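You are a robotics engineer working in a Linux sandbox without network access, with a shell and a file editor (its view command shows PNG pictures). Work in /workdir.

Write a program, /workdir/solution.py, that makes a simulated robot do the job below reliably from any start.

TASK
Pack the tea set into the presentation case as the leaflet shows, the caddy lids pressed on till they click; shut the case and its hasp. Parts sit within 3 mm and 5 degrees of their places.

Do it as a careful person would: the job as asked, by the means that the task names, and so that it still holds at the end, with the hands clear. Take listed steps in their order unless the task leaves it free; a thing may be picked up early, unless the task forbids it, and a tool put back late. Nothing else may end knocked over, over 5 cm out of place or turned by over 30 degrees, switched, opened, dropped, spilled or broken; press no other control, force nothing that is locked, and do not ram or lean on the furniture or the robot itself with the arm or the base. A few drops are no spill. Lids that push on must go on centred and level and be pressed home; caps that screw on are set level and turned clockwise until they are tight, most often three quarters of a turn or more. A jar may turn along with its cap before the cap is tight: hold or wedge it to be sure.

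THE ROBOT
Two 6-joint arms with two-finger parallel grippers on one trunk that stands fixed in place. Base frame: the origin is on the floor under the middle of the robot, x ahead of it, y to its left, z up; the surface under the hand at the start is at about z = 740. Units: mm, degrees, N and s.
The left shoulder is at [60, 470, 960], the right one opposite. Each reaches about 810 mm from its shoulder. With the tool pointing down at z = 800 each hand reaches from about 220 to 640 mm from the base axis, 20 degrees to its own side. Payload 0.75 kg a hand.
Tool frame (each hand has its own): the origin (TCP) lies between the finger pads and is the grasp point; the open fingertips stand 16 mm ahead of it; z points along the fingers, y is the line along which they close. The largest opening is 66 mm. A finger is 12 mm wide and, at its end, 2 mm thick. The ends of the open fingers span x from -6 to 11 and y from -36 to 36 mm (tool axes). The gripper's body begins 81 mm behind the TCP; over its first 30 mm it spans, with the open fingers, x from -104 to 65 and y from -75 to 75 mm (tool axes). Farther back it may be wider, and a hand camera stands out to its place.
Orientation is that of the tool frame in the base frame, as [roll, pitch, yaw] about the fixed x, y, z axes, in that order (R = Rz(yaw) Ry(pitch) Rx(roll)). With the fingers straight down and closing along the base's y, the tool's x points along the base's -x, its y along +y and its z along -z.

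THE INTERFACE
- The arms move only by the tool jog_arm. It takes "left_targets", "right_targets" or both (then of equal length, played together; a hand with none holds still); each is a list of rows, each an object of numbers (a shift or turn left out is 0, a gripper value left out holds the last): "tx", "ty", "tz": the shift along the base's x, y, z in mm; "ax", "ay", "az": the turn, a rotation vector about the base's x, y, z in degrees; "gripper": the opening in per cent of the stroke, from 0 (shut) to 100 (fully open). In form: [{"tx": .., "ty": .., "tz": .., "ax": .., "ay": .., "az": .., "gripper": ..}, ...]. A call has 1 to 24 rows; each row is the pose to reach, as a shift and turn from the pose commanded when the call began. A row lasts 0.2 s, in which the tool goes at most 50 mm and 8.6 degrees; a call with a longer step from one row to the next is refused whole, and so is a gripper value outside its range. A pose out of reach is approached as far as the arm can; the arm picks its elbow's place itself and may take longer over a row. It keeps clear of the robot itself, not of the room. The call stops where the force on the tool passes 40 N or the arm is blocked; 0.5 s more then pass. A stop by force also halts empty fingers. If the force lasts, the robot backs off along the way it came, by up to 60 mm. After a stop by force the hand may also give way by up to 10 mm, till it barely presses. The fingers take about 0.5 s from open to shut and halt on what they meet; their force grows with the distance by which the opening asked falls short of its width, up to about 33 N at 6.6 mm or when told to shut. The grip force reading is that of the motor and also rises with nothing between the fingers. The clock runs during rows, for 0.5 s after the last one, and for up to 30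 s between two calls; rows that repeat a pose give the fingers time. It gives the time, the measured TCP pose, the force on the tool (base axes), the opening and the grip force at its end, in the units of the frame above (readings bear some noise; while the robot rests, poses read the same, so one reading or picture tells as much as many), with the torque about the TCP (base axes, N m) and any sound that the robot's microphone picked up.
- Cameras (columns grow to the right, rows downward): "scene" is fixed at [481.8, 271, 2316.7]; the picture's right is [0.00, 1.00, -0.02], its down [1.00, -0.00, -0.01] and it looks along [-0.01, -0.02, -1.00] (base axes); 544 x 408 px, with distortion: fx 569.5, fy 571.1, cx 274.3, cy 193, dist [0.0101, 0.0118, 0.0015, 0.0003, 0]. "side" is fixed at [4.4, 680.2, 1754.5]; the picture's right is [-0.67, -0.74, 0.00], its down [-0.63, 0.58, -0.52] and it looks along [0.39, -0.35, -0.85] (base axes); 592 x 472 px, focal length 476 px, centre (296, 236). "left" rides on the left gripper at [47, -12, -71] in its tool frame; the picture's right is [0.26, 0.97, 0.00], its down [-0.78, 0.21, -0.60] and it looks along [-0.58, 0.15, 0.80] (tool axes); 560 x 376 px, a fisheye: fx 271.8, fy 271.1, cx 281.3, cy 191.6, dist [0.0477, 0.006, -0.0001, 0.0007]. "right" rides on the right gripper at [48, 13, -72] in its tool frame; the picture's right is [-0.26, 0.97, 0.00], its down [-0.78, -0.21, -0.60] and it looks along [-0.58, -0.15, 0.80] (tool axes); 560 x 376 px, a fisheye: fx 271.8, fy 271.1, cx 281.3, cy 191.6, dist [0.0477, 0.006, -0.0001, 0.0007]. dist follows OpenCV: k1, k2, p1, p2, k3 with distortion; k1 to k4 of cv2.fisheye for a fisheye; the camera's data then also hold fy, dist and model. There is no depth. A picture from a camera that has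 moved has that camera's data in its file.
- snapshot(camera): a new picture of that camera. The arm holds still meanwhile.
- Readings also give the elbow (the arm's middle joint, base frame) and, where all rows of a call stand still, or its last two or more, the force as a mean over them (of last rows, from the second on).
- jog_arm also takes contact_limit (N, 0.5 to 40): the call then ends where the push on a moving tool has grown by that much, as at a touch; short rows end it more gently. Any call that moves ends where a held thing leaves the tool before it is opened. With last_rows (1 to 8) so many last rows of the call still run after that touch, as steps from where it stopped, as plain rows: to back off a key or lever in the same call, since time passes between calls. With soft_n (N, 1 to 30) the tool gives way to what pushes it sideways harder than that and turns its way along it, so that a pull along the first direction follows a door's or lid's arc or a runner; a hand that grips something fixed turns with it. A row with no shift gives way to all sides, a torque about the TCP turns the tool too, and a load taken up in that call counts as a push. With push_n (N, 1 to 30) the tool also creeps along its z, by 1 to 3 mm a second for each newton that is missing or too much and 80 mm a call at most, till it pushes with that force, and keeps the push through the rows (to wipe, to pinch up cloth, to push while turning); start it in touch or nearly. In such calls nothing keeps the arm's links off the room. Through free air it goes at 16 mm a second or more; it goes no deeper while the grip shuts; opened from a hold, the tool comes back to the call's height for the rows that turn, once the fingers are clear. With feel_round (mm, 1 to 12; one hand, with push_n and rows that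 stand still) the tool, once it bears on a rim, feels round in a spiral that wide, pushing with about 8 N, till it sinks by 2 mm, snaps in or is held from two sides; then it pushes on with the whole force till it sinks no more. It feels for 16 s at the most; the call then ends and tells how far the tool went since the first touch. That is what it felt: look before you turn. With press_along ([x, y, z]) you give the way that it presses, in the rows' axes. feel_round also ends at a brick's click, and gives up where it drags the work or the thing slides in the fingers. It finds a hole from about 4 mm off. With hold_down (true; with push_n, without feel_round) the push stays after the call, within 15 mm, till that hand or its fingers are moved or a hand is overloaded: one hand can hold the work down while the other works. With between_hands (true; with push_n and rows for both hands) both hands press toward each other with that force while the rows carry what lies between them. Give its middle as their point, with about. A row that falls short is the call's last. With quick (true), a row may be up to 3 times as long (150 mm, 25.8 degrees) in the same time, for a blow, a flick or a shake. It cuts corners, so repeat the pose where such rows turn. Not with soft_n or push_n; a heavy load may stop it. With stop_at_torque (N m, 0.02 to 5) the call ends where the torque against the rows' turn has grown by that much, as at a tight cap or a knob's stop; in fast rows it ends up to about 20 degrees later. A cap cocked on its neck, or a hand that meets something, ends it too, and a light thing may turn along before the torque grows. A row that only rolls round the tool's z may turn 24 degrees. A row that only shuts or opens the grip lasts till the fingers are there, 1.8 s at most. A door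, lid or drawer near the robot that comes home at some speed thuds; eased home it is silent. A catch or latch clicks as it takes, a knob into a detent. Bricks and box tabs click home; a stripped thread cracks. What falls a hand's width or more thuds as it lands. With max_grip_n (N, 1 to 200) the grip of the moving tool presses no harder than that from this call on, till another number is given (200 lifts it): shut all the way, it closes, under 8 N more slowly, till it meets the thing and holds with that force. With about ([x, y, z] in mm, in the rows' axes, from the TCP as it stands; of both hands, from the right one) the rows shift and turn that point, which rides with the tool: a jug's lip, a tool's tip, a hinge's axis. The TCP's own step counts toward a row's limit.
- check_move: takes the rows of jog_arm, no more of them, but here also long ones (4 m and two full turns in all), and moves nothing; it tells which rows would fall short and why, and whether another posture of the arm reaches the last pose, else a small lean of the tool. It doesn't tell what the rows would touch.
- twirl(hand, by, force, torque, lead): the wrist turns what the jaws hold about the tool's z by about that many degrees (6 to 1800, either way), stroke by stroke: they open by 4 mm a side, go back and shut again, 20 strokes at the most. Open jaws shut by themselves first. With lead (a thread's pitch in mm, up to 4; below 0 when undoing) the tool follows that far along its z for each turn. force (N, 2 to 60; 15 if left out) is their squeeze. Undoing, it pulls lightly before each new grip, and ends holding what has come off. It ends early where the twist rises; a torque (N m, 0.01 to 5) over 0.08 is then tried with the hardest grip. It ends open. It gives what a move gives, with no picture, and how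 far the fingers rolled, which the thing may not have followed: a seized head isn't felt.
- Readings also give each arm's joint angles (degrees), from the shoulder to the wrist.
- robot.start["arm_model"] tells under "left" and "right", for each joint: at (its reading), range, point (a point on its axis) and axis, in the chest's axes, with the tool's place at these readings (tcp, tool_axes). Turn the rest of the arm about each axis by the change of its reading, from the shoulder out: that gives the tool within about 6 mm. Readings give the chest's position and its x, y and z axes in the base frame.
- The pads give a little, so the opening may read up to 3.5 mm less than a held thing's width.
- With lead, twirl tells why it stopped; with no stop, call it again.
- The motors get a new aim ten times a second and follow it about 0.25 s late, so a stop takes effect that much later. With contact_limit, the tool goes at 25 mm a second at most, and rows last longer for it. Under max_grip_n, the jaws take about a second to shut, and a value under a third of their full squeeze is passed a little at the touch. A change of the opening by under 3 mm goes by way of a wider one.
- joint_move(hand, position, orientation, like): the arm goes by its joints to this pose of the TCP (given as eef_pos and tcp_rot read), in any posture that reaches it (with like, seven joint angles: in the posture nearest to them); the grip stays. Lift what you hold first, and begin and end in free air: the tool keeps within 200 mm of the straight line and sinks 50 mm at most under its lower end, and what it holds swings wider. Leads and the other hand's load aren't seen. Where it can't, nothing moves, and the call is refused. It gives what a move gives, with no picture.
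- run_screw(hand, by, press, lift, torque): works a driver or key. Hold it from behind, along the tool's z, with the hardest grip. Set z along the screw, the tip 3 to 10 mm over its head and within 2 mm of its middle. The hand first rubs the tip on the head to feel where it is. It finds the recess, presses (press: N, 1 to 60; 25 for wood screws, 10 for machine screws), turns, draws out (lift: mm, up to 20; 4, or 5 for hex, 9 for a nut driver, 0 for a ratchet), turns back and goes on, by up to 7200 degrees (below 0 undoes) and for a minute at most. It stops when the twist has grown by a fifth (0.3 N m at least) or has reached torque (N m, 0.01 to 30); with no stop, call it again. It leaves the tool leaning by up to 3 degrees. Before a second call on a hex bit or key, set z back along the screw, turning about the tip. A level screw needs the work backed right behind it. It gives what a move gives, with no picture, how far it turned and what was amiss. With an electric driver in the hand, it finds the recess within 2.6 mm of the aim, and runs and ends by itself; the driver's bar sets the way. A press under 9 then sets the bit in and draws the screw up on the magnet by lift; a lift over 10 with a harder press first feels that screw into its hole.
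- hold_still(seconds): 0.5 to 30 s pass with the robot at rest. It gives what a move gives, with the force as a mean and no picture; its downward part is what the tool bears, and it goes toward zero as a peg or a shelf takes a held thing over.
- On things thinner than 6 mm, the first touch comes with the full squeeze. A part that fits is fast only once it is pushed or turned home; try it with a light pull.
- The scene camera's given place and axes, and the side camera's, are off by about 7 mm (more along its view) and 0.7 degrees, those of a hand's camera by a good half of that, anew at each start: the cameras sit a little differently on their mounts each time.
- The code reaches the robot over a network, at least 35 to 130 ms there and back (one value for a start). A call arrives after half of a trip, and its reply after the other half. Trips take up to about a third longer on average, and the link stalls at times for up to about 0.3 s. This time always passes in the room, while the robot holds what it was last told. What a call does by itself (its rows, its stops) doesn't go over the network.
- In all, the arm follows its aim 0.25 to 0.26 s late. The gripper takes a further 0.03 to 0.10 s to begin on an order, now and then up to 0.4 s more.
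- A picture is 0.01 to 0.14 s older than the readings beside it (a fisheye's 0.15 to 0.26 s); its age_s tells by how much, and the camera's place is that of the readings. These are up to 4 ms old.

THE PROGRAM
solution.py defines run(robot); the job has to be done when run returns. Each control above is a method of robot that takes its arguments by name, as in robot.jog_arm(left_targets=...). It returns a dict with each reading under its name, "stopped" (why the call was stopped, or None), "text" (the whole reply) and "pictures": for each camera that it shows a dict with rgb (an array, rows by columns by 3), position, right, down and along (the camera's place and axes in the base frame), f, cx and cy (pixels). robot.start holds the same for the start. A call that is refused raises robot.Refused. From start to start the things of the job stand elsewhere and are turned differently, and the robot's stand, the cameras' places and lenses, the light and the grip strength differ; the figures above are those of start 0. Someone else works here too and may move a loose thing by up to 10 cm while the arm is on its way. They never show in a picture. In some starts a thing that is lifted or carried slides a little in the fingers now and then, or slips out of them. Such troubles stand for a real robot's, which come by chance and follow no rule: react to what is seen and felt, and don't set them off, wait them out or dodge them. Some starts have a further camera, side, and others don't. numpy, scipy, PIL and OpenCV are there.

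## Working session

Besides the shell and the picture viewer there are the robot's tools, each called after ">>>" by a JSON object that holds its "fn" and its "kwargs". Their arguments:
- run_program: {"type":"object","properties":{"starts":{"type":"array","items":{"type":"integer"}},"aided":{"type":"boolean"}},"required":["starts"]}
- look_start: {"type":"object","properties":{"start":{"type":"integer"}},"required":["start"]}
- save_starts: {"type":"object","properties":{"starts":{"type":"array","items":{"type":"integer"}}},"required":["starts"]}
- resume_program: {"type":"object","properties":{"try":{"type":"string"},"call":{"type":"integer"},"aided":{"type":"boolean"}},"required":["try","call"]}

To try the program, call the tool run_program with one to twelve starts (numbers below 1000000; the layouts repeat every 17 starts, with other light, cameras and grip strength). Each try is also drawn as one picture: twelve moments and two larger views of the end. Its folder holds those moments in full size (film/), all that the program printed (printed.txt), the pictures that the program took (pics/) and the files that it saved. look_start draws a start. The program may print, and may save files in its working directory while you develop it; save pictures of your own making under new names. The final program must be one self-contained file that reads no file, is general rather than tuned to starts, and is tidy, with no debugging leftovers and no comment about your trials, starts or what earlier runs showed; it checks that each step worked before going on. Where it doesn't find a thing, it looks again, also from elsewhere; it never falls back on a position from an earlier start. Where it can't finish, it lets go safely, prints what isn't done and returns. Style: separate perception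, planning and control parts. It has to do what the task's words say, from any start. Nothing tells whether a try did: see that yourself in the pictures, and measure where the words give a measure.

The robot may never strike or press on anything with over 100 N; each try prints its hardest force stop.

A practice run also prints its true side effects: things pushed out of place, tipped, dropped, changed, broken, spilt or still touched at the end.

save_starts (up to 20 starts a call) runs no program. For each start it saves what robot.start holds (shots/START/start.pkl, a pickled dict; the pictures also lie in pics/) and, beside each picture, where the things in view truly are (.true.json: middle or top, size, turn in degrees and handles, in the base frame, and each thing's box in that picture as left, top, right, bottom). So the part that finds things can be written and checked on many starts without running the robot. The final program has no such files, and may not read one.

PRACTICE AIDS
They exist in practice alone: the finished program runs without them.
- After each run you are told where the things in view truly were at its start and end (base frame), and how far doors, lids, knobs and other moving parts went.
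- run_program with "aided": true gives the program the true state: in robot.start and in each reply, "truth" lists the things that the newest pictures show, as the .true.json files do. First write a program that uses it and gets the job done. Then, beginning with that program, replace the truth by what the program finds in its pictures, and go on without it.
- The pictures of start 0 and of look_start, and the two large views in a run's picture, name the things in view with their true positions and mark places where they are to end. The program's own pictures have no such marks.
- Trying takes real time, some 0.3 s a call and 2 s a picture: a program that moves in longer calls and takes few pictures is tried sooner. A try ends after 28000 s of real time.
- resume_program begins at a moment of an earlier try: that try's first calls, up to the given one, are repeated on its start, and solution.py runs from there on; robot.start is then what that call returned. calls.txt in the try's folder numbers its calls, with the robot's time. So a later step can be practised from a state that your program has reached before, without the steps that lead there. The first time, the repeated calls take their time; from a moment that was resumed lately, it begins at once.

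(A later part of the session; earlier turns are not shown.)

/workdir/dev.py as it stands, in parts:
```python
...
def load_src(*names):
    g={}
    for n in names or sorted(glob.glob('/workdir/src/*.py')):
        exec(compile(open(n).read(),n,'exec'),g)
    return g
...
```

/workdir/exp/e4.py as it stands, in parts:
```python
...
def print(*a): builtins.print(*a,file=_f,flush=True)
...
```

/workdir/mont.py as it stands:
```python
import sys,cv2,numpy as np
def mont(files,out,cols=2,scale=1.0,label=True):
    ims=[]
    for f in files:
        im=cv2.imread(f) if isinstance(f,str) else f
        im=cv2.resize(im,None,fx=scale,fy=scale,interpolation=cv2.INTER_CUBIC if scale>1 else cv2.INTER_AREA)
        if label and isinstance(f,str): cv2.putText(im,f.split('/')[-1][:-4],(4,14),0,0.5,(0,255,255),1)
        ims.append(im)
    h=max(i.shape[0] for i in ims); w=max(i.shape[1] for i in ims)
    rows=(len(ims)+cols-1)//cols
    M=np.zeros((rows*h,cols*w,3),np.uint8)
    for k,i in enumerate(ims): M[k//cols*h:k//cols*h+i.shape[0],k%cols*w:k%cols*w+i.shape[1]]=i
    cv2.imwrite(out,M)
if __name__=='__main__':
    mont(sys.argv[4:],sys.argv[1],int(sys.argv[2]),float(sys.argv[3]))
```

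```bash
cd /workdir; cat src/e_shapes.py src/e_turned.py src/f_layout.py
```

```text
# ======================================================================
# Shapes: the case, the boards and the hand
# ======================================================================

TABLE_Z = 740.0
BOARD_HALF, BOARD_THICK = vec(165.0, 130.0), 8.0

# The case's frame lies on the table under its middle: x from the teapot to the caddies, y toward the hinge.
CASE_HALF, CASE_INNER, CASE_TOP, INSERT_TOP = vec(163.0, 103.0), vec(155.8, 95.8), 44.0, 39.8
WELLS = {'teapot': (-89.0, 51.8, 31.6, 31.0), 'pitcher': (12.2, 51.8, 27.5, 28.0),
         'red caddy': (73.2, 51.8, 22.2, 28.0), 'green caddy': (125.3, 51.8, 22.2, 28.0),
         'saucer 1': (-111.0, -25.3, 29.4, 8.0), 'saucer 2': (-37.0, -25.3, 29.4, 8.0),
         'saucer 3': (37.0, -25.3, 29.4, 8.0), 'saucer 4': (111.0, -25.3, 29.4, 8.0)}
TEAPOT_SLOT, TEAPOT_SLOT_HALF = (-149.0, -33.0), 8.3
SCOOP_SLOT_HALF, SCOOP_SLOT, SCOOP_SLOT_DEPTH = 56.4, (-92.0, -63.0), 6.0
HINGE = vec(0.0, 104.0, 44.0)
LID_DEPTH = 50.0


def box_points(low, high, steps=1):
    """Corners of a box, with further points along its edges."""
    t = np.linspace(0, 1, steps + 1)
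    grid = np.stack(np.meshgrid(t, t, t, indexing='ij'), -1).reshape(-1, 3)
    return low + grid[np.sum((grid == 0) | (grid == 1), 1) >= 2] * (np.asarray(high) - low)


CASE_BOX = (vec(-CASE_HALF[0], -CASE_HALF[1], 0.0), vec(*CASE_HALF, CASE_TOP))
LID_BOX = (vec(-CASE_HALF[0], -CASE_HALF[1], CASE_TOP), vec(*CASE_HALF, CASE_TOP + LID_DEPTH))


def lid_pose(angle):
    """Takes points of the shut lid, in the case's frame, to their places with the lid open by that angle."""
    return turned_about(pose(), HINGE, turn([-angle, 0.0, 0.0]))


def case_outline(eye):
    """The edges of the case's lower half that show from the eye."""
    pieces = []

    def line(a, b, outward, change, count):
        pieces.append(Edges.line(a, b, outward, change, count))

    for axis in (0, 1):
        for sign in (1, -1):
            n = np.eye(3)[axis] * sign
            half = np.eye(3)[1 - axis] * (CASE_INNER[1 - axis] - 6)
            inner, outer = n * CASE_INNER[axis], n * CASE_HALF[axis]
            lining = inner + UP * (INSERT_TOP if eye @ n < CASE_INNER[axis] else CASE_TOP)
            line(lining - half, lining + half, n, -YELLOWER, 24)
            if axis == 0 or sign < 0:
                outline = outer + UP * (CASE_TOP if eye @ n < CASE_HALF[axis] else 0.0)
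                line(outline - half, outline + half, n, -BLUER, 24)
    for name, (x, y, radius, depth) in WELLS.items():
        centre = vec(x, y, INSERT_TOP)
        rim = Edges.circle(centre, radius, BRIGHTER, 28)
        whole = (np.abs(rim.outward[:, 1]) > 0.35) | (name != 'teapot')
        facing = np.sum((eye - rim.point) * rim.outward, 1) < 0
        pieces.append(rim[whole & (facing | (depth > 12))])
    y = WELLS['teapot'][1]
    for x, inward in zip(TEAPOT_SLOT, (1, -1)):
        line(vec(x, y - 5, INSERT_TOP), vec(x, y + 5, INSERT_TOP), vec(-inward, 0, 0), BRIGHTER, 3)
        for sign in (1, -1):
            a = vec(x + 2 * inward, y + sign * TEAPOT_SLOT_HALF, INSERT_TOP)
            line(a, a + vec(20 * inward, 0, 0), vec(0, sign, 0), BRIGHTER, 4)
    return Edges.join(pieces)


def board_outline(eye):
    pieces = []
    for axis in (0, 1):
        for sign in (1, -1):
            n = np.eye(3)[axis] * sign
            half = np.eye(3)[1 - axis] * (BOARD_HALF[1 - axis] - 4)
            middle = n * BOARD_HALF[axis] + UP * (BOARD_THICK if eye @ n < BOARD_HALF[axis] else 0.0)
            pieces.append(Edges.line(middle - half, middle + half, n, -YELLOWER, 30))
    return Edges.join(pieces)


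# Corners of a finger as its camera sees it, in tool axes, with y counted outward from the pad's face.
FINGER_FAR_TIP, FINGER_NEAR_TIP, FINGER_OUTER_TIP = vec(-1.2, 0.05, 15.9), vec(6.1, 0.1, 15.9), vec(8.6, 2.35, 15.9)
FINGER_FAR_ROOT, FINGER_OUTER_ROOT = vec(-19.3, 5.0, -35.0), vec(14.8, 15.0, -14.0)
FINGER_SILHOUETTE = np.array([FINGER_FAR_TIP, FINGER_NEAR_TIP, FINGER_OUTER_TIP, (16.0, 17.5, -20.0),
                              (16.0, 34.0, -24.0), (20.0, 42.0, -36.0), (20.0, 60.0, -70.0),
                              (0.0, 60.0, -110.0), (-40.0, 0.0, -110.0), (-30.0, 2.0, -62.0), FINGER_FAR_ROOT])
CAMERA_MOUNT = {'left': vec(48.2, -12.9, -71.1), 'right': vec(48.3, 13.5, -71.6)}


def on_finger(points, sign, gap):
    return points * vec(1, sign, 1) + vec(0, sign * gap / 2, 0)


def finger_outline(gap):
    pieces = []
    for sign in (1, -1):
        for a, b, begin, end, outward, count in (
                (FINGER_FAR_TIP, FINGER_FAR_ROOT, 0.08, 0.9, (-1, -sign, 0), 24),
                (FINGER_FAR_TIP, FINGER_NEAR_TIP, 0.15, 0.85, (0, -sign, 1), 8),
                (FINGER_OUTER_TIP, FINGER_OUTER_ROOT, 0.06, 1.2, (1, sign, 0), 20)):
            a, b = on_finger(a, sign, gap), on_finger(b, sign, gap)
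            pieces.append(Edges.line(a + begin * (b - a), a + end * (b - a), outward, BRIGHTER, count))
    return Edges.join(pieces)

# ======================================================================
# Shapes: the parts of the tea set. A part's frame lies in the middle of its foot, z along its axis.
# ======================================================================

class Turned:
    """A round part: its outer profile (radius, height, materials above) and the rings that show on it."""

    def __init__(self, name, profile, rings=(), lying=None):
        self.name = name
        self.profile = np.array([row[:2] for row in profile], float)
        self.skins = np.array([row[2] for row in profile])
        self.materials = int(np.bitwise_or.reduce(self.skins))
        self.rings = list(rings)
        self.radius, self.height = self.profile.max(0)
        self.foot = self.profile[0, 0]
        self.middle = vec(0, 0, self.height / 2)
        self.lying = lying
        a = (np.arange(40) + 0.5) * 2 * np.pi / 40
        self.radial = np.c_[np.cos(a), np.sin(a), 0 * a]

    def radius_at(self, heights):
        return np.interp(heights, self.profile[:, 1], self.profile[:, 0], left=0.0, right=0.0)

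    def surface(self, count=10):
        """Points on each ring of the profile."""
        radial = self.radial[::len(self.radial) // count]
        return (self.profile[:, None, :1] * radial + self.profile[:, None, 1:] * UP).reshape(-1, 3)

    def pierced(self, eye, points, front_only):
        """Whether the lines of sight to the points run through the part."""
        d = unit(points - eye)
        level = (self.profile[:, 1] - points[:, 2:]) / np.where(np.abs(d[:, 2:]) < 1e-3, 1e-3, d[:, 2:])
        nearest = -np.sum(points[:, :2] * d[:, :2], 1) / (np.sum(d[:, :2] ** 2, 1) + 1e-9)
        t = np.c_[level, nearest[:, None] * vec(0.15, 0.5, 1.0)]
        q = points[:, None] + t[..., None] * d[:, None]
        limit = np.c_[np.broadcast_to(self.profile[:, 0], level.shape), self.radius_at(q[:, -3:, 2])]
        inside = np.hypot(q[..., 0], q[..., 1]) < limit - 0.06
        return np.any(inside & (t < -0.3) if front_only else inside, 1)

    def silhouette(self, eye):
        r, h = self.profile.T
        count = len(self.radial)
        radial = np.tile(self.radial, (len(r), 1))
        points = np.repeat(r, count)[:, None] * radial + np.repeat(h, count)[:, None] * UP
        pieces = [Edges(points, np.c_[-radial[:, 1], radial[:, 0], radial[:, 2]], radial, ANY_CHANGE,
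                        np.repeat(self.skins | np.roll(self.skins, 1) * (h > 0), count))]
        away, toward = math.hypot(eye[0], eye[1]) + 1e-6, math.atan2(eye[1], eye[0])
        for k in np.flatnonzero(np.diff(h) > 2.5):
            cosine = (r[k] + (eye[2] - h[k]) * (r[k + 1] - r[k]) / (h[k + 1] - h[k])) / away
            for sign in (1, -1) if abs(cosine) < 1 else ():
                out = bearing(math.degrees(toward + sign * math.acos(cosine)))
                a, b = r[k] * out + h[k] * UP, r[k + 1] * out + h[k + 1] * UP
                seen = norm(np.cross(b - a, unit(a - eye)))
                if seen > 2.0:
                    pieces.append(Edges.line(a, b, out, ANY_CHANGE, round(seen / 4), self.skins[k]))
        edges = Edges.join(pieces)
        edges = edges[~self.pierced(eye, edges.point, False)]
        sight = unit(edges.point - eye)
        outward = np.cross(edges.tangent, sight)
        ahead = edges.point - vec(0, 0, 1) * np.clip(edges.point[:, 2:], 1.0, self.height - 1.0)
        sign = np.sign(np.sum(outward * ahead, 1))
        return Edges(edges.point, edges.tangent, unit(outward) * sign[:, None], ANY_CHANGE, edges.inside)

    def outline(self, eye):
        pieces = [self.silhouette(eye)]
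        for radius, height, change, kind in self.rings:
            ring = Edges.circle(height * UP, radius, change, 28)
            if kind == 'mouth':
                opening = ring.point + (eye - ring.point) * (self.height - height) / max(eye[2] - height, 1e-3)
                keep = (np.hypot(opening[:, 0], opening[:, 1]) < self.profile[-1, 0] - 1.5) & (eye[2] > height + 15)
                pieces.append(ring[keep])
            else:
                facing = np.sum(ring.outward * unit(eye - ring.point), 1) > 0.25
                keep = facing & ~self.pierced(eye, ring.point, True) & ((eye[2] > height + 15) | (kind == 'band'))
                pieces.append(Edges(ring.point, ring.tangent, -UP, change)[keep])
        return Edges.join(pieces)


CHINA, STEEL, WOOD = bits(GREY), bits(GREY, DARK), bits(BROWN)

# ======================================================================
# Perception: the table, the boards and the case in the overhead picture
# ======================================================================

class Chart:
    """A grid on a level plane over the table."""
    low, cell, shape = vec(120.0, -1000.0), 4.0, (230, 500)

    def __init__(self, view, height):
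        self.view, self.height = view, height
        self.points = self.point(np.moveaxis(np.indices(self.shape), 0, -1))
        self.labels = sample(view.labels, view.project(self.points), GREY, cv2.INTER_NEAREST)

    def point(self, index):
        xy = self.low + self.cell * np.asarray(index)
        return np.concatenate([xy, np.full(xy.shape[:-1] + (1,), self.height)], -1)

    def stencil(self, centre, size, shapes):
        """Paints convex shapes, given as (points, label), as they would show in a square of the chart."""
        canvas = np.full((2 * size + 1,) * 2, TABLE, np.uint8)
        eye = self.view.eye
        for points, label in shapes:
            flat = eye + (points - eye) * ((self.height - eye[2]) / (points[:, 2] - eye[2]))[:, None]
            cells = np.round((flat - centre)[:, 1::-1] / self.cell + size).astype(np.int32)
            cv2.fillConvexPoly(canvas, cv2.convexHull(cells), int(label))
        return canvas

    def search(self, near, reach, yaws, size, shapes, worth):
        """The pose near a point at which the shapes agree best; worth[painted label] scores each seen label."""
        reach = int(reach / self.cell)
        index = np.round((near[:2] - self.low) / self.cell).astype(int)
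        centre = self.point(index)
        margin = size + reach
        seen = np.pad(self.labels, margin, constant_values=GREY)[
            index[0]:index[0] + 2 * margin + 1, index[1]:index[1] + 2 * margin + 1]
        gain = {label: np.float32([scores.get(k, 0.0) for k in range(CLOTH + 1)])[seen]
                for label, scores in worth.items()}
        best = (-np.inf, None)
        for yaw in yaws:
            T = pose([centre[0], centre[1], TABLE_Z], turn_z(yaw))
            painted = self.stencil(centre, size, shapes(T))
            total = sum(cv2.matchTemplate(gain[label], np.float32(painted == label), cv2.TM_CCORR) for label in gain)
            shift = np.array(np.unravel_index(total.argmax(), total.shape)) - reach
            if total.max() > best[0]:
                best = (total.max(), shifted(T, np.r_[shift * self.cell, 0.0]))
        return best[1], best[0] * self.cell ** 2

    def densest(self, mask, width):
        density = cv2.GaussianBlur(np.float32(mask), (0, 0), width / self.cell)
        return self.point(np.unravel_index(density.argmax(), self.shape))


def spot_case(view):
    """The open case's rough pose in an overhead view, or None."""
    chart = Chart(view, TABLE_Z + INSERT_TOP)

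    def shapes(T):
        lid = T @ lid_pose(105.0)
        painted = [(apply(T, box_points(*CASE_BOX)), NAVY),
                   (apply(T, box_points(vec(*-CASE_INNER, INSERT_TOP), vec(*CASE_INNER, INSERT_TOP))), LINING),
                   (apply(lid, box_points(*LID_BOX)), NAVY)]
        if apply(inverse(lid), view.eye)[2] < CASE_TOP:
            painted.append((apply(lid, box_points(vec(*-CASE_INNER, CASE_TOP), vec(*CASE_INNER, CASE_TOP))), BAMBOO))
        return painted

    outside = {TABLE: -1.0, BOARD: -0.5}
    worth = {NAVY: {NAVY: 1.0, LINING: -1.0, **outside}, LINING: {LINING: 1.0, NAVY: -1.0, **outside},
             BAMBOO: {LINING: 0.5, NAVY: 0.5, **outside}}
    near = chart.densest(cv2.erode(np.uint8(among(chart.labels, (LINING, NAVY))), np.ones((5, 5))), 90.0)
    T, score = chart.search(near, 160.0, np.arange(0, 360, 8), 85, shapes, worth)
    T, score = chart.search(T[:3, 3], 24.0, heading(T[:3, 0]) + np.arange(-7, 8), 85, shapes, worth)
    return T if score > 25000 else None


def spot_boards(view):
    """Rough poses of the wooden boards in an overhead view, the left one first."""
    chart = Chart(view, TABLE_Z + BOARD_THICK)
    corners = box_points(vec(*-BOARD_HALF, BOARD_THICK), vec(*BOARD_HALF, BOARD_THICK))
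    wood = cv2.erode(np.uint8(chart.labels == BOARD), np.ones((5, 5)))
    boards = []
    for _ in range(2):
        near, yaws = chart.densest(wood, 80.0), np.arange(-40, 41, 4)
        for reach in (100.0, 16.0):
            T, score = chart.search(near, reach, yaws, 60, lambda T: [(apply(T, corners), BOARD)],
                                    {BOARD: {BOARD: 1.0, TABLE: -2.0}})
            near, yaws = T[:3, 3], heading(T[:3, 0]) + np.arange(-3, 3.1, 0.5)
        wood[np.all(np.abs(apply(inverse(T), chart.points)[..., :2]) < BOARD_HALF + 60, -1)] = 0
        if score > 15000:
            boards.append(T)
    return sorted(boards, key=lambda T: -T[1, 3])
```

```bash
cd /workdir; cat src/g_calibration.py dev.py exp/cal0.py exp/mount0.py exp/simple.py
```

```text
# ======================================================================
# Perception: a Kalman filter on the arms' errors, the cameras' mounts and the fixed landmarks
# ======================================================================

def small_poses(steps):
    """Poses of an array of shifts and rotation vectors."""
    T = np.zeros(steps.shape[:-1] + (4, 4))
    T[..., :3, :3] = Rotation.from_rotvec(steps[..., 3:].reshape(-1, 3), degrees=True).as_matrix().reshape(
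        steps.shape[:-1] + (3, 3))
    T[..., :3, 3] = steps[..., :3]
    T[..., 3, 3] = 1.0
    return T


class Calibration:
    """Knows where the tools and cameras truly are, and the poses of the case and the boards."""

    JOINT_ERROR = [2.0, 2.0, 2.0, 3.0, 3.0, 3.0]
    SLACK = vec(0.15, 0.15, 0.15, 0.2, 0.2, 0.2)
    SLACK_TRAVEL = 25.0

    def __init__(self, start, linkages):
        self.linkages = linkages
        self.blocks, self.x, self.P = {}, np.zeros(0), np.zeros((0, 0))
        self.base, self.last_angles = {}, {}
        for side in SIDES:
            self.base[side] = inverse(read_pose(start, side)) @ camera_pose(start['pictures'][side])
            self.last_angles[side] = linkages[side].angles(start)
            self._add((side, 'joints'), self.JOINT_ERROR)
            self._add((side, 'sag'), [0.5, 0.5, 0.5, 0.5])
            self._add((side, 'stand'), [1.0, 1.0, 3.0, 0.1, 0.1, 0.1])
            self._add((side, 'slack'), self.SLACK)
            self._add((side, 'mount'), [3.5, 3.5, 3.5, 0.3, 0.3, 0.3])
        self.base['scene'] = camera_pose(start['pictures']['scene'])
        self._add(('scene', 'mount'), [6.0, 6.0, 12.0, 0.6, 0.6, 0.6])

    def _add(self, name, sigmas):
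        n, m = len(self.x), len(sigmas)
        self.blocks[name] = slice(n, n + m)
        self.x = np.r_[self.x, np.zeros(m)]
        self.P = np.pad(self.P, (0, m))
        self.P[n:, n:] = np.diag(np.square(sigmas))

    def _part(self, name, x=None):
        return (self.x if x is None else x)[..., self.blocks[name]]

    def loosen(self, name, sigmas):
        block = self.blocks[name]
        self.P[block, block] += np.diag(np.square(sigmas))

    def set_landmark(self, name, T, sigmas=(25.0, 25.0, 5.0)):
        if name not in self.blocks:
            self._add(name, sigmas)
        block = self.blocks[name]
        self.x[block] = T[0, 3], T[1, 3], heading(T[:3, 0])
        self.P[block], self.P[:, block] = 0.0, 0.0
        self.loosen(name, sigmas)

    def landmark(self, name, x=None):
        v = self._part(name, x)
        zero = np.zeros(v.shape[:-1] + (1,))
        return small_poses(np.concatenate([v[..., :2], zero + TABLE_Z, zero, zero, v[..., 2:]], -1))

    def joint_errors(self, side, angles, x=None):
        linkage = self.linkages[side]
        elbow, wrist, fore, T = linkage.frames(angles)
        across = spin(2, angles[..., 0])[..., 1]
        hand = np.cross(T[..., :3, 2], -UP)
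        forearm = np.cross(fore[..., 2], -UP) + 0.4 * hand
        upper = np.cross(unit(elbow - linkage.shoulder), -UP) + 0.7 * forearm
        loads = np.stack([np.sum(upper * across, -1), np.sum(forearm * across, -1),
                          np.sum(hand * fore[..., 2], -1), np.sum(hand * fore[..., 1], -1)], -1)
        errors = self._part((side, 'joints'), x) + self._part((side, 'slack'), x) + 0 * angles
        errors[..., 1:5] += self._part((side, 'sag'), x) * loads
        return errors

    def stand(self, side, x=None):
        shoulder = pose(self.linkages[side].shoulder)
        return shoulder @ small_poses(self._part((side, 'stand'), x)) @ inverse(shoulder)

    def tool(self, side, angles, x=None):
        """The tool's true pose at the angles that the motors read."""
        return self.stand(side, x) @ self.linkages[side].tool(angles + self.joint_errors(side, angles, x))

    def angles_for(self, side, T):
        """The angles that the motors have to read for the tool to be at T, and the reach to spare."""
        true, spare = self.linkages[side].solve(inverse(self.stand(side)) @ T)
        return true - self.joint_errors(side, true - self._part((side, 'joints'))), spare

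    def mount(self, name, x=None):
        return self.base[name] @ small_poses(self._part((name, 'mount'), x))

    def seat_camera(self, side, position):
        self.x[self.blocks[side, 'mount']][:3] = apply(inverse(self.base[side]), position)

    def travel(self, side, angles):
        """The part of a joint's error that the model leaves out is forgotten as the arm moves."""
        keep = math.exp(-norm(angles - self.last_angles[side]) / self.SLACK_TRAVEL) * 0.9
        block = self.blocks[side, 'slack']
        self.x[block] *= keep
        self.P[block] *= keep
        self.P[:, block] *= keep
        self.loosen((side, 'slack'), self.SLACK * math.sqrt(1 - keep ** 2))
        self.last_angles[side] = angles

    def _twists(self, place):
        """How a pose, given as a function of the state, shifts at the origin and turns with each state entry."""
        step = 1e-3
        T = place(np.vstack([self.x, self.x + step * np.eye(len(self.x))]))
        D = (T[1:] - T[0]) @ inverse(T[0]) / step
        return np.c_[D[:, :3, 3], D[:, 2, 1], D[:, 0, 2], D[:, 1, 0]].T

    def doubt(self, view, camera, place, points):
        """The largest standard deviation, in pixels, of where the points show."""
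        twists = self._twists(place) - self._twists(camera)
        shifts = twists[:3].T[:, None] + np.cross(twists[3:].T[:, None], points)
        J = (view.project(points + 1e-3 * shifts) - view.project(points)) / 1e-3
        return math.sqrt(np.einsum('ipc,ij,jpc->p', J, self.P, J, optimize=True).max())

    def observe(self, view, camera, shapes, reaches, guess=None):
        """Updates the state from the edges in a view; gives each shape's share of edges that agree.

        camera and each shape's place are functions of the state; shapes are (outline, place, hidden pixels).
        """
        prior, precision = self.x.copy(), np.linalg.inv(self.P)
        if guess is not None:
            self.x = guess
        camera_twists = self._twists(camera)
        twists = [self._twists(place) - camera_twists for _, place, _ in shapes]
        view.place(camera(self.x))
        for reach in reaches:
            width = max(0.45, 0.22 * reach)
            found = []
            for outline, place, hidden in shapes:
                T = place(self.x)
                edges = outline(apply(inverse(T), view.eye))
                found.append((edges.point, view.match(edges.placed(T), reach, hidden)))
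            for _ in range(3):
                information, pull, counts = precision.copy(), precision @ (prior - self.x), []
                for (_, place, _), (points, matches), twist in zip(shapes, found, twists):
                    A, b, agreeing = matches.normal_equations(view, apply(place(self.x), points), np.zeros(3), width)
                    information += twist.T @ A @ twist
                    pull += twist.T @ b
                    counts.append((agreeing, matches.visible.sum()))
                self.x = self.x + np.linalg.solve(information, pull)
                view.place(camera(self.x))
        self.P = np.linalg.inv(information)
        self.P = (self.P + self.P.T) / 2
        return counts
import sys,glob,json,pickle,os
def load_src(*names):
    g={}
    for n in names or sorted(glob.glob('/workdir/src/*.py')):
        exec(compile(open(n).read(),n,'exec'),g)
    return g
def shot(i): return pickle.load(open(f'/workdir/shots/{i}/start.pkl','rb'))
def shot_truth(i):
    d={}
    for f in glob.glob(f'/workdir/shots/{i}/pics/*.true.json'):
        for t in json.load(open(f))['things']: d[(t['name'],tuple(t['centre']))]=t
    return list(d.values())
import numpy as np, cv2
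np.set_printoptions(suppress=True,precision=2,linewidth=200)
def log_of(run): return pickle.load(open(f'/workdir/runs/{run}/log.pkl','rb'))
def ortho(g,pic,T,F,xr,yr,z,s=3):
    xs=np.arange(xr[0],xr[1],1/s); ys=np.arange(yr[1],yr[0],-1/s)
    X,Y=np.meshgrid(xs,ys); P=np.stack([X,Y,0*X+z],-1)
    uv=g['Lens'](pic).project(g['apply'](g['inverse'](T)@F,P)).astype(np.float32)
    return cv2.remap(np.ascontiguousarray(pic['rgb'][...,::-1]),uv[...,0],uv[...,1],cv2.INTER_CUBIC)
def grid(im,xr,yr,s,step=20,col=(255,255,255)):
    o=im.copy()
    for x in range(int(np.ceil(xr[0]/step))*step,int(xr[1]),step):
        u=int(round((x-xr[0])*s)); cv2.line(o,(u,0),(u,o.shape[0]),col,1); cv2.putText(im,str(x),(u+1,10),0,0.35,(0,255,255))
    for y in range(int(np.ceil(yr[0]/step))*step,int(yr[1]),step):
        v=int(round((yr[1]-y)*s)); cv2.line(o,(0,v),(o.shape[1],v),col,1); cv2.putText(im,str(y),(1,v-1),0,0.35,(0,255,255))
    return cv2.addWeighted(im,0.8,o,0.2,0)
PAL=np.array([[0,0,0],[70,100,60],[200,200,200],[120,170,220],[0,220,255],[0,120,140],[30,70,160],[60,0,255],[0,90,255],[0,255,0],[0,150,90],[160,30,30],[255,150,60]],np.uint8)
def cal_of(g,run):
    D=pickle.load(open(f'/workdir/exp/cal_{run}.pkl','rb'))
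    for r in D['views']:
        r['view']=g['View'](r['pic'],r['T'],r['G']); r['view'].hidden=r['hidden']
    return D
def gaze(g,v,p,half,n=240,up=(0,0,1)):
    "pinhole crop looking at p; returns image and projector"
    z=g['unit'](p-v.eye); x=np.cross(z,up); x=g['unit'](x if np.linalg.norm(x)>.05 else np.cross(z,[1,0,0])); y=np.cross(z,x); d=np.linalg.norm(p-v.eye)
    s=(np.arange(n)+.5)/n*2*half-half; P=p+s[None,:,None]*x+s[:,None,None]*y
    uv=v.project(P).astype(np.float32); im=cv2.remap(np.ascontiguousarray(v.raw[...,::-1]),uv[...,0],uv[...,1],cv2.INTER_CUBIC)
    def pr(Q):
        q=Q-v.eye; q=q*(d/(q@z))[...,None]; return np.stack([(q@x+half)/2/half*n-.5,(q@y+half)/2/half*n-.5],-1)
    return im,pr
from dev import *
g=load_src(); globals().update(g)
from mont import mont
from mount0 import seat
def fill(mask,view,pts,steps=6):
    P=np.concatenate([np.linspace(a,b,steps,endpoint=False) for a,b in zip(pts,np.roll(pts,-1,0))])
    cv2.fillPoly(mask,[np.round(np.clip(view.project(P),-2000,2000)).astype(np.int32)],1)
def finger_mask(view,tool,gap):
    m=np.zeros(view.hidden.shape,np.uint8)
    for s in(1,-1): fill(m,view,apply(tool,on_finger(FINGER_SILHOUETTE,s,gap)))
    return cv2.dilate(m,np.ones((7,7),np.uint8))
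def coarse_mount(view,gap):
    E=finger_outline(gap); gray=view.image@np.float32(BRIGHTER); uv,n=view.trace(E)
    r=np.arange(-12,12.1,1.5); S=np.stack(np.meshgrid(r,r,r),-1).reshape(-1,3)
    q=view.project(E.point[None]-S[:,None]); a=sample(gray,q+n*5); b=sample(gray,q-n*5)
    sc=np.clip(np.log((a+10)/(b+10)),-.5,.7).mean(1)-np.clip(b-60,0,40).mean(1)/60
    return view.eye+S[sc.argmax()]
def coarse_turn(view,cal):
    pts=[];lab=[]
    for name in('case','board0','board1'):
        T=cal.landmark(name)
        if name=='case':
            E=case_outline(apply(inverse(T),view.eye))[:150]; E=E[E.change[:,2]>0.5]; pts+=[apply(T,E.point-E.outward*8),apply(T,E.point+E.outward*14)]; lab+=[np.c_[np.full(len(E),LINING),np.ones(len(E))],np.c_[np.full(len(E),LINING),-np.ones(len(E))]]
        else:
            E=board_outline(apply(inverse(T),view.eye)); pts+=[apply(T,E.point-E.outward*10),apply(T,E.point+E.outward*10)]; lab+=[np.c_[np.full(len(E),BOARD),np.ones(len(E))],np.c_[np.full(len(E),TABLE),np.ones(len(E))]]
    pts=np.concatenate(pts); lab=np.concatenate(lab)
    r=np.arange(-10,10.1,2); S=np.stack(np.meshgrid(r,r,r),-1).reshape(-1,3)
    R=Rotation.from_rotvec(S,degrees=True).as_matrix(); q=view.lens.project(apply(view.to_camera,pts)@R)
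    seen=sample(np.where(view.hidden>0,DARK,view.labels).astype(np.uint8),q,0,cv2.INTER_NEAREST)
    sc=np.where(among(seen,(TABLE,BOARD,LINING,NAVY)),np.where((seen==lab[:,0])==(lab[:,1]>0),1,-1),0).sum(1)
    return S[sc.argmax()]
def process(run,verbose=True,Cal=Calibration):
    L=log_of(run); S=L[0]; K={s:Linkage(S,s) for s in SIDES}; cal=Cal(S,K)
    G={c:white_balance(S['pictures'][c]) for c in('scene',)+SIDES}
    sc=[l['pictures']['scene'] for l in L if l['kind']=='snap' and 'scene' in l['pictures']][0]
    v=View(sc,None,G['scene']); cal.set_landmark('case',spot_case(v))
    for i,b in enumerate(spot_boards(v)): cal.set_landmark('board%d'%i,b)
    marks=lambda h:[(case_outline,lambda x:cal.landmark('case',x),h)]+[(board_outline,lambda x,n=n:cal.landmark(n,x),h) for n in('board0','board1')]
    n=cal.observe(v,lambda x:cal.mount('scene',x),marks(None),(4,3,2,2))
    if verbose: print(run,'scene',np.round(n).tolist())
    out=[dict(side='scene',view=v)]
    snaps=[dict(side=s,pictures=S['pictures'],read=read_pose(S,s),gap=S[s+'_finger_gap']) for s in SIDES]+[l for l in L if l['kind']=='snap' and l['side'] in l['pictures']]
    for k,l in enumerate(snaps):
        side=l['side']; a=K[side].solve(l['read'])[0]; cal.travel(side,a)
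        v=View(l['pictures'][side],cal.mount(side),G[side]); gap=l['gap']
        if k<2: cal.seat_camera(side,v.eye-seat([v],[gap])[0].T[:3,3])
        tool=lambda x:cal.tool(side,a,x); cam=lambda x:tool(x)@cal.mount(side,x)
        fingers=(lambda eye:finger_outline(gap),tool,v.hidden.copy())
        if k<2: cal.observe(v,cam,[fingers],(2,2))
        v.place(cam(cal.x)); before=v.T; v.hidden|=finger_mask(v,tool(cal.x),gap)
        pts=v.on_level(vec([140,60],[420,60],[280,200]),750)
        d=cal.doubt(v,cam,lambda x:cal.landmark('case',x),pts); guess=None
        if d>8:
            w=coarse_turn(v,cal); J=cal._twists(cam)[3:]; guess=cal.x+cal.P@J.T@np.linalg.solve(J@cal.P@J.T,np.radians(v.T[:3,:3]@w))
        n=cal.observe(v,cam,marks(v.hidden)+([fingers] if gap>20 else []),[r for r in(20,14,10,7) if r<d*3]+[5,3,2,2],guess)
        tb=tool(cal.x); inn=difference(tb,before@inverse(cal.mount(side)))
        out.append(dict(side=side,view=v,tool=tb,gap=gap,l=l,inn=inn,a=a,n=n))
        if verbose: print(side[0],'%.1f'%d,np.round(n).astype(int).tolist(),np.round(inn,1),np.round(tb[:3,3]))
    if verbose:
        for k,b in cal.blocks.items(): print(k,cal.x[b])
        print([t for t in S['truth'] if 'case' in t['name']][0]['centre'])
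    return cal,out
if __name__=='__main__':
    t0=time.time(); cal,out=process(sys.argv[1]); print(time.time()-t0)
    ims=[]
    for o in [out[i] for i in(1,2,4,-3)]:
        v=o['view']; im=v.raw[...,::-1].copy(); im[v.hidden>0]//=2; im[v.hidden>0,2]+=40
        for n,f in(('case',case_outline),('board0',board_outline),('board1',board_outline)):
            T=cal.landmark(n)
            for u in v.project(f(apply(inverse(T),v.eye)).placed(T).point): cv2.circle(im,tuple(np.round(u).astype(int)),1,(0,0,255),-1)
        ims.append(im)
    mont(ims,'v/a.png',2,1.5)
from dev import *
g=load_src(); globals().update(g)
def seat(views,gaps):
    r=np.arange(-12,12.1,1.5); S=np.stack(np.meshgrid(r,r,r),-1).reshape(-1,3); sc=0
    for view,gap in zip(views,gaps):
        E=finger_outline(gap)[::2]; gray=view.image@np.float32(BRIGHTER); uv,n=view.trace(E)
        q=view.project(E.point[None]+S[:,None]); a=sample(gray,q+n*4); b=sample(gray,q-n*4)
        sc=sc+np.clip(np.log((a+10)/(b+10)),-.5,.7).mean(1)-np.clip(b-60,0,40).mean(1)/60
    fits=[]
    for k in range(4):
        s=S[sc.argmax()]; sc[np.linalg.norm(S-s,axis=1)<4]=-np.inf
        fits.append(refine([(v,lambda eye,gap=gap:finger_outline(gap)) for v,gap in zip(views,gaps)],pose(s),spread(4,4,4,.05,.05,.05),(6,4,3,2),pose()))
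    return sorted(fits,key=lambda f:-f.agreeing)
if __name__=='__main__':
  for run in sorted(glob.glob('runs/00[45]*')):
    L=log_of(run[5:]); S=L[0]
    for side in SIDES:
        base=inverse(read_pose(S,side))@camera_pose(S['pictures'][side]); G=white_balance(S['pictures'][side])
        sn=[l for l in L if l['kind']=='snap' and side in l['pictures'] and l['gap']>20]
        if len(sn)<3: continue
        V=[View(S['pictures'][side],base,G)]+[View(l['pictures'][side],base,G) for l in sn[:6]]; gaps=[S[side+'_finger_gap']]+[l['gap'] for l in sn[:6]]
        o=[]
        for idx in([0],[1,2],[0,1,2,3],[4,5,6]):
            f=seat([V[i] for i in idx if i<len(V)],[gaps[i] for i in idx if i<len(V)]); o+=[np.round(-f[0].T[:3,3],1),'%.2f'%f[0].support]
        print(run[5:],side[0],*o)
import pickle
LOG=[]
def keep(kind,o,**k):
    d={a:b for a,b in o.items() if a not in('text',)}; d['kind']=kind; d.update(k); LOG.append(d)
def dump(): pickle.dump(LOG,open('log.pkl','wb'))
SH={'left':vec(60,470,960),'right':vec(60,-470,960)}
class Simple:
    def __init__(s,robot,name):
        s.r=robot; s.n=name; s.last=robot.start; s.cmd=read_pose(robot.start,name)
    @property
    def T(s): return read_pose(s.last,s.n)
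    def az(s,p): return heading(np.array(p)-SH[s.n])
    def go(s,T,grip=None,step=40,hold=0,quiet=False,**kw):
        while True:
            d=difference(T,s.cmd)
            n=max(1,int(np.ceil(max(norm(d[:3])/step,norm(d[3:])/8))))
            m=min(n,24-hold)
            rows=[dict(zip(['tx','ty','tz','ax','ay','az'],map(float,d*i/n))) for i in list(range(1,m+1))+[m]*hold]
            if grip is not None:
                for r in rows: r['gripper']=float(grip)
            o=s.r.jog_arm(**{s.n+'_targets':rows},**kw)
            s.cmd=moved(s.cmd,d*m/n); s.last=o
            keep('move',o,side=s.n,cmd=s.cmd.copy())
            if m==n or o['stopped']: break
        extra={k:v for k,v in o.items() if not k.startswith(('left_','right_','chest')) and k not in('text','pictures','truth','stopped','time_s') and 'allow a turn' not in k}
        if not quiet: print('go',s.n,np.round(T[:3,3]),o['time_s'],o['stopped'],'err',np.round(difference(s.T,T),1),'F',o[s.n+'_force'],'gap',o[s.n+'_finger_gap'],o[s.n+'_finger_force'],extra or '')
        return o
    def snap(s,cam=None):
        o=s.r.snapshot(camera=cam or s.n); keep('snap',o,side=s.n,read=s.T,q=s.last[s.n+'_joint angles'],gap=s.last[s.n+'_finger_gap']); return o
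def truth(robot,name):
    return [t for t in robot.start['truth'] if t['name']==name]
```

```bash
cd /workdir; cat mont.py; cat exp/prof0.py | head -80; ls runs/003_start0/pics runs/005_start0/pics | head -80; python3 -c "
import json
for t in json.load(open('shots/0/pics/000_scene.true.json'))['things']: print(t)
" | cut -c1-260
```

```text
import sys,cv2,numpy as np
def mont(files,out,cols=2,scale=1.0,label=True):
    ims=[]
    for f in files:
        im=cv2.imread(f) if isinstance(f,str) else f
        im=cv2.resize(im,None,fx=scale,fy=scale,interpolation=cv2.INTER_CUBIC if scale>1 else cv2.INTER_AREA)
        if label and isinstance(f,str): cv2.putText(im,f.split('/')[-1][:-4],(4,14),0,0.5,(0,255,255),1)
        ims.append(im)
    h=max(i.shape[0] for i in ims); w=max(i.shape[1] for i in ims)
    rows=(len(ims)+cols-1)//cols
    M=np.zeros((rows*h,cols*w,3),np.uint8)
    for k,i in enumerate(ims): M[k//cols*h:k//cols*h+i.shape[0],k%cols*w:k%cols*w+i.shape[1]]=i
    cv2.imwrite(out,M)
if __name__=='__main__':
    mont(sys.argv[4:],sys.argv[1],int(sys.argv[2]),float(sys.argv[3]))
from dev import *
g=load_src(); globals().update(g)
from mont import mont
W,S,B=CHINA,STEEL,WOOD; RD=bits(RED,RUST); GR=bits(GREEN,OLIVE); L1=BRIGHTER
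M={'flowered cup':([(12,0,W),(12,3,W),(17,7,W),(21,14,W),(23.3,23,W),(25,33,W),(24.8,34,W)],[(22.5,34,L1,'mouth'),(25,33.5,-L1,'rim')]),
'pitcher':([(17,0,W),(17.5,3,W),(25,11,W),(26,49,W),(25.8,50,W)],[(23,50,L1,'mouth'),(26,49.5,-L1,'rim')]),
'tea sieve':([(18,0,W),(21,8,W),(27.5,12,W),(28,18,W),(27.8,19,W)],[(25,19,L1,'mouth'),(28,18.5,-L1,'rim')]),
'infuser':([(16,0,S),(17,31,S),(23,31.1,S),(23,33,S)],[(15.5,33,L1,'mouth'),(23,33,-L1,'rim')]),
'teapot lid':([(14,0,W),(14,7,W),(23,7.1,W),(23,9,W),(5,14,bits(NAVY,CLOTH)),(7,22,bits(NAVY,CLOTH)),(5,24,bits(NAVY,CLOTH))],[]),
'teapot':([(20,0,W),(27,7,W),(29.5,14,W),(30,22,W),(29.5,30,W),(27,38,W),(23,44,W),(23,50,W)],[(19.5,50,L1,'mouth'),(23,50,-L1,'rim')]),
'red caddy':([(21,0,RD),(21,44,RD),(19.5,44.1,S|bits(BOARD)*0),(19.5,58,S)],[(19.5,58,-L1,'rim'),(21,43,REDDER,'band')]),
'green caddy':([(21,0,GR),(21,44,GR),(19.5,44.1,S),(19.5,58,S)],[(19.5,58,-L1,'rim'),(21,43,vec(-.6,1,-.4),'band')]),
'bamboo saucer':([(28,0,B),(28,13,B),(27.8,14,B)],[(13.5,6,ANY_CHANGE,'mouth'),(28,13.5,-L1,'rim')]),
'red lid':([(22,0,RD),(22,13,RD),(21,14,RD)],[(21.5,13.5,-L1,'rim')]),
'green lid':([(22,0,GR),(22,13,GR),(21,14,GR)],[(21.5,13.5,-L1,'rim')])}
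def instances(name,shape):
    out=[]
    for run,D in DATA.items():
        T=[t for t in D['truth'] if t['name']==name]
        if name in('red lid','green lid'):
            k=RED if 'red' in name else GREEN; best=(0,None)
            for r in D['views']:
                v=r['view']; n,lab,st,c=cv2.connectedComponentsWithStats(np.uint8(v.labels==k))
                for i in range(1,n):
                    if v.hidden[cv2.dilate(np.uint8(lab==i),np.ones((9,9)))>0].any() or st[i,0]<3 or st[i,1]<3: continue
                    if st[i,4]>best[0]: best=(st[i,4],v,c[i])
            if best[0]<600: continue
            p=best[1].on_level(best[2],755); on=any(np.all(abs(apply(inverse(D['marks'][b]),p)[:2])<BOARD_HALF) for b in('board0','board1'))
            T=[dict(centre=[p[0],p[1],755 if on else 747],tilt=0)]
        for t in T:
            p=vec(*t['centre']); V=[r['view'] for r in D['views'] if norm(p-r['view'].eye)<300 and r['view'].shows(p+box_points(vec(-20,-20,-10),vec(20,20,10))).mean()>.7]
            V=sorted(V,key=lambda v:norm(p-v.eye))[:7]
            if len(V)<2 or 3<t['tilt']<50: continue
            up=t['tilt']<=3; z=740 if p[2]-shape.height/2<744 else 748
            Rs=[np.eye(3)] if up else [turn(bearing(a)*t['tilt']) for a in range(0,360,30)]
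            fits=[]
            for R in Rs:
                T0=pose([p[0],p[1],z],R) if up else pose(p-R@shape.middle,R)
                pr=spread(10,10,.7,.2,.2,1) if up else spread(10,10,10,15,15,15)
                fits.append(refine([(v,shape.outline) for v in V[:(7 if up else 3)]],T0,pr,(14,9,6,4,3)))
            f=max(fits,key=lambda f:f.support)
            out.append(dict(run=run,V=V,T=f.T,T0=pose([p[0],p[1],z]) if up else f.T,pr=pr,f=f,t=t))
    return out
def fitprofile(name):
    prof,rings=M[name]; shape=Turned(name,prof,rings); I=instances(name,shape); n=len(prof)
    x0=np.r_[shape.profile.ravel(),np.ravel([r[:2] for r in rings])]; x=x0.copy()
    mk=lambda x:Turned(name,[(x[2*i],x[2*i+1],prof[i][2]) for i in range(n)],[(x[2*n+2*i],x[2*n+2*i+1])+rings[i][2:] for i in range(len(rings))])
    for reach in(5,4,3,3,2,2):
        shape=mk(x); A=np.zeros((len(x),)*2); b=np.zeros(len(x))
        for I1 in I:
            f=I1['f']=refine([(v,shape.outline) for v in I1['V']],I1['T'],I1['pr'],(reach,),I1['T0']); T=I1['T']=f.T
            if f.support<.35: continue
            H=np.zeros((len(x)+6,)*2); h=np.zeros(len(x)+6)
            for v in I1['V']:
                E=shape.outline(apply(inverse(T),v.eye)); m=v.match(E.placed(T),reach); E=E[m.visible]; P=apply(T,E.point)
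                if not len(E): continue
                ms=m.misses(v,P+np.vstack([np.zeros(3),.05*np.eye(3)])[:,None]); sl=(ms[1:]-ms[0]).T/.05; w=m.found/(1+(ms[0]/(.3*reach))**2)**2
                rh=np.c_[np.hypot(*E.point[:,:2].T),E.point[:,2]]; rad=unit(E.point*[1,1,0]); sll=sl@T[:3,:3]; dr=np.sum(sll*rad,1); dh=sll[:,2]
                J=np.zeros((len(E),len(x)))
                for i in range(len(E)):
                    if E.inside[i]:
                        a,c=shape.profile[:-1],shape.profile[1:]; t=np.clip(np.sum((rh[i]-a)*(c-a),1)/np.sum((c-a)**2,1),0,1); k=np.argmin(np.linalg.norm(a+t[:,None]*(c-a)-rh[i],axis=1))
                        J[i,2*k:2*k+4]=np.outer([1-t[k],t[k]],[dr[i],dh[i]]).ravel()
                    else:
                        k=np.argmin([norm(rh[i]-r[:2]) for r in shape.rings]); J[i,2*n+2*k:2*n+2*k+2]=dr[i],dh[i]
                J=np.c_[J,sl,np.radians(np.cross(P-T[:3,3],sl))]; H+=J.T@(J*w[:,None]); h-=J.T@(w*ms[0])
            k=len(x); H[k:,k:]+=I1['pr']; Hi=np.linalg.inv(H[k:,k:]); h[k:]+=I1['pr']@difference(I1['T0'],T)
            A+=H[:k,:k]-H[:k,k:]@Hi@H[k:,:k]; b+=h[:k]-H[:k,k:]@Hi@h[k:]
        w=np.tile([1,6.],len(x)//2)*4; w[1]=1e4
        x=x+np.linalg.solve(A+np.diag(w),b+w*(x0-x)); x[1:2*n:2]=np.maximum.accumulate(x[1:2*n:2]+np.arange(n)*1e-3)
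    print(name,np.round(x[:2*n].reshape(-1,2),1).tolist(),np.round(x[2*n:].reshape(-1,2),1).tolist(),np.round([i['f'].support for i in I],2)[:9])
    shape=mk(x); ims=[]
    for i in sorted(I,key=lambda i:-i['t']['tilt'])[:4]:
        for v in(i['V'][0],min(i['V'][:5],key=lambda v:unit(v.eye-i['T'][:3,3])[2])):
            im,pr=gaze(g,v,apply(i['T'],shape.middle),42,240)
            for u in pr(apply(i['T'],shape.outline(apply(inverse(i['T']),v.eye)).point)): cv2.circle(im,tuple(np.round(u).astype(int)),1,(255,0,255),-1)
            ims.append(im)
    pickle.dump([(i['run'],i['T']) for i in I],open('exp/inst_%s.pkl'%name.replace(' ','_'),'wb'))
    return (ims+[np.zeros_like(ims[0])]*8)[:8]
DATA={r[5:]:cal_of(g,r[5:]) for r in sorted(glob.glob('runs/005*'))}
runs/003_start0/pics:
000_left.json
000_left.png
000_right.json
000_right.png
000_scene.json
000_scene.png
000_side.json
000_side.png
002_left.json
002_left.png
004_left.json
004_left.png
007_left.json
007_left.png
009_left.json
009_left.png
011_left.json
011_left.png
013_left.json
013_left.png
016_left.json
016_left.png
019_left.json
019_left.png
021_left.json
021_left.png
024_left.json
024_left.png
026_left.json
026_left.png
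029_left.json
029_left.png
032_right.json
032_right.png
035_right.json
035_right.png
038_right.json
038_right.png
041_right.json
041_right.png
043_right.json
043_right.png
044_scene.json
044_scene.png
045_side.json
045_side.png

runs/005_start0/pics:
000_left.json
000_left.png
000_right.json
000_right.png
000_scene.json
000_scene.png
000_side.json
000_side.png
004_scene.json
004_scene.png
006_left.json
006_left.png
008_left.json
008_left.png
011_left.json
011_left.png
013_left.json
013_left.png
016_left.json
016_left.png
018_left.json
018_left.png
021_left.json
021_left.png
023_left.json
023_left.png
026_left.json
026_left.png
028_left.json
028_left.png
033_right.json
{'name': 'presentation case', 'centre': [495.0, 180.0, 762.0], 'size': [326.0, 213.0, 45.0], 'yaw': -9.0, 'tilt': 0, 'foot_top_z': [740.0, 785.0], 'box': [196, 139, 289, 271]}
{'name': 'teapot', 'centre': [343.0, 543.0, 773.0], 'size': [109.0, 60.0, 50.0], 'yaw': -90.0, 'tilt': 0, 'foot_top_z': [748.0, 798.0], 'box': [356, 136, 397, 159]}
{'name': 'infuser', 'centre': [256.0, 389.0, 757.0], 'size': [46.0, 46.0, 33.0], 'yaw': 88.0, 'tilt': 91, 'foot_top_z': [729.0, 785.0], 'box': [311, 109, 327, 124]}
{'name': 'teapot lid', 'centre': [622.0, 674.0, 752.0], 'size': [46.0, 46.0, 24.0], 'yaw': -16.0, 'tilt': 0, 'foot_top_z': [740.0, 764.0], 'box': [413, 241, 430, 258]}
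{'name': 'pitcher', 'centre': [424.0, 557.0, 773.0], 'size': [52.0, 52.0, 50.0], 'yaw': -70.0, 'tilt': 0, 'foot_top_z': [748.0, 798.0], 'box': [370, 168, 392, 187]}
{'name': 'tea sieve', 'centre': [494.0, 405.0, 757.0], 'size': [56.0, 56.0, 19.0], 'yaw': 65.0, 'tilt': 0, 'foot_top_z': [748.0, 767.0], 'box': [319, 194, 335, 214]}
{'name': 'red caddy', 'centre': [580.0, 601.0, 777.0], 'size': [42.0, 42.0, 58.0], 'yaw': -177.0, 'tilt': 0, 'foot_top_z': [748.0, 806.0], 'box': [388, 227, 408, 244]}
{'name': 'green caddy', 'centre': [595.0, 396.0, 777.0], 'size': [42.0, 42.0, 58.0], 'yaw': -166.0, 'tilt': 0, 'foot_top_z': [748.0, 806.0], 'box': [314, 233, 330, 250]}
{'name': 'bamboo saucer', 'centre': [328.0, -13.0, 754.0], 'size': [56.0, 56.0, 14.0], 'yaw': -47.0, 'tilt': 16, 'foot_top_z': [737.0, 772.0], 'box': [167, 133, 183, 154]}
{'name': 'flowered cup', 'centre': [619.0, 2.0, 757.0], 'size': [50.0, 50.0, 34.0], 'yaw': 177.0, 'tilt': 0, 'foot_top_z': [740.0, 774.0], 'box': [167, 241, 186, 260]}
{'name': 'bamboo saucer', 'centre': [395.0, -332.0, 747.0], 'size': [56.0, 56.0, 14.0], 'yaw': -3.0, 'tilt': 0, 'foot_top_z': [740.0, 754.0], 'box': [46, 158, 68, 179]}
{'name': 'flowered cup', 'centre': [570.0, -162.0, 765.0], 'size': [50.0, 50.0, 34.0], 'yaw': -88.0, 'tilt': 0, 'foot_top_z': [748.0, 782.0], 'box': [106, 223, 125, 242]}
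{'name': 'bamboo saucer', 'centre': [430.0, -61.0, 755.0], 'size': [56.0, 56.0, 14.0], 'yaw': -90.0, 'tilt': 0, 'foot_top_z': [748.0, 762.0], 'box': [145, 171, 166, 191]}
{'name': 'flowered cup', 'centre': [401.0, -224.0, 765.0], 'size': [50.0, 50.0, 34.0], 'yaw': -98.0, 'tilt': 0, 'foot_top_z': [748.0, 782.0], 'box': [83, 161, 102, 180]}
{'name': 'bamboo saucer', 'centre': [381.0, -142.0, 755.0], 'size': [56.0, 56.0, 14.0], 'yaw': -2.0, 'tilt': 0, 'foot_top_z': [748.0, 762.0], 'box': [114, 154, 126, 173]}
{'name': 'flowered cup', 'centre': [684.0, -176.0, 757.0], 'size': [50.0, 50.0, 34.0], 'yaw': -161.0, 'tilt': 0, 'foot_top_z': [740.0, 774.0], 'box': [101, 266, 121, 284]}
```

View /workdir/start0/pics/000_side.png

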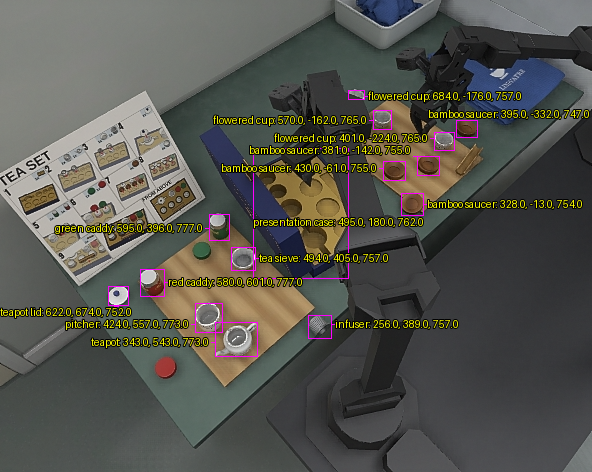

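```bash
cd /workdir; df -h . | tail -1; du -sh runs; cat exp/joint1.py | head -40; python3 - <<'E'
import pickle,numpy as np
S=pickle.load(open('shots/0/start.pkl','rb'))
print(S['arm_model']['left']['range'])
print(S['arm_model']['right']['range'])
from dev import *
g=load_src(); K=g['Linkage'](S,'left'); print(K.upper,K.fore,K.hand,K.bend,K.limits.tolist())
E
head -c 1500 runs/006_start5/calls.txt
```

```text
/dev/vda        252G  2.2G   79G   3% /
438M	runs
from dev import *
g=load_src(); globals().update(g)
import sys
for run in sys.argv[1:]:
    L=log_of(run); K=Linkage(L[0],'left'); M=[l for l in L if l['kind']=='move' and l['side']=='left']
    T0=M[1]['cmd']; az=K.azimuth(T0[:3,3]); Rz=turn_z(-az); f=lambda d:np.r_[Rz@d[:3],Rz@d[3:]]
    print(run,K.solve(T0)[0])
    for l in M[1:46:1]:
        print(l['time_s'],np.round(f(difference(l['cmd'],T0))[:3],1),np.round(f(difference(read_pose(l,'left'),l['cmd'])),1),np.round(Rz@l['left_force']),np.array(l['left_joint angles'])[REAL_JOINTS])
[[-175.0, 175.0], [-104.0, 70.0], [0.0, 0.0], [2.0, 178.0], [-175.0, 175.0], [-105.0, 126.0], [-175.0, 175.0]]
[[-175.0, 175.0], [-104.0, 70.0], [0.0, 0.0], [2.0, 178.0], [-175.0, 175.0], [-105.0, 126.0], [-175.0, 175.0]]
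305.8036625025933 300.02841532094925 199.72165631197834 11.225186674059369 [[-175.0, 175.0], [-104.0, 70.0], [2.0, 178.0], [-175.0, 175.0], [-105.0, 126.0], [-175.0, 175.0]]
1 3.0 s jog_arm
2 6.0 s jog_arm
3 6.1 s snapshot
4 8.9 s jog_arm
5 11.2 s jog_arm
6 11.3 s snapshot
7 12.7 s jog_arm
8 12.8 s snapshot
9 14.6 s jog_arm
10 14.7 s snapshot
11 16.4 s jog_arm
12 18.2 s jog_arm
13 18.2 s snapshot
14 20.0 s jog_arm
15 21.8 s jog_arm
16 21.8 s snapshot
17 23.6 s jog_arm
18 25.4 s jog_arm
19 25.5 s snapshot
20 27.3 s jog_arm
21 29.0 s jog_arm
22 29.1 s snapshot
23 30.9 s jog_arm
24 30.9 s snapshot
25 32.7 s jog_arm
26 34.7 s jog_arm
27 35.4 s jog_arm
28 35.5 s snapshot
```

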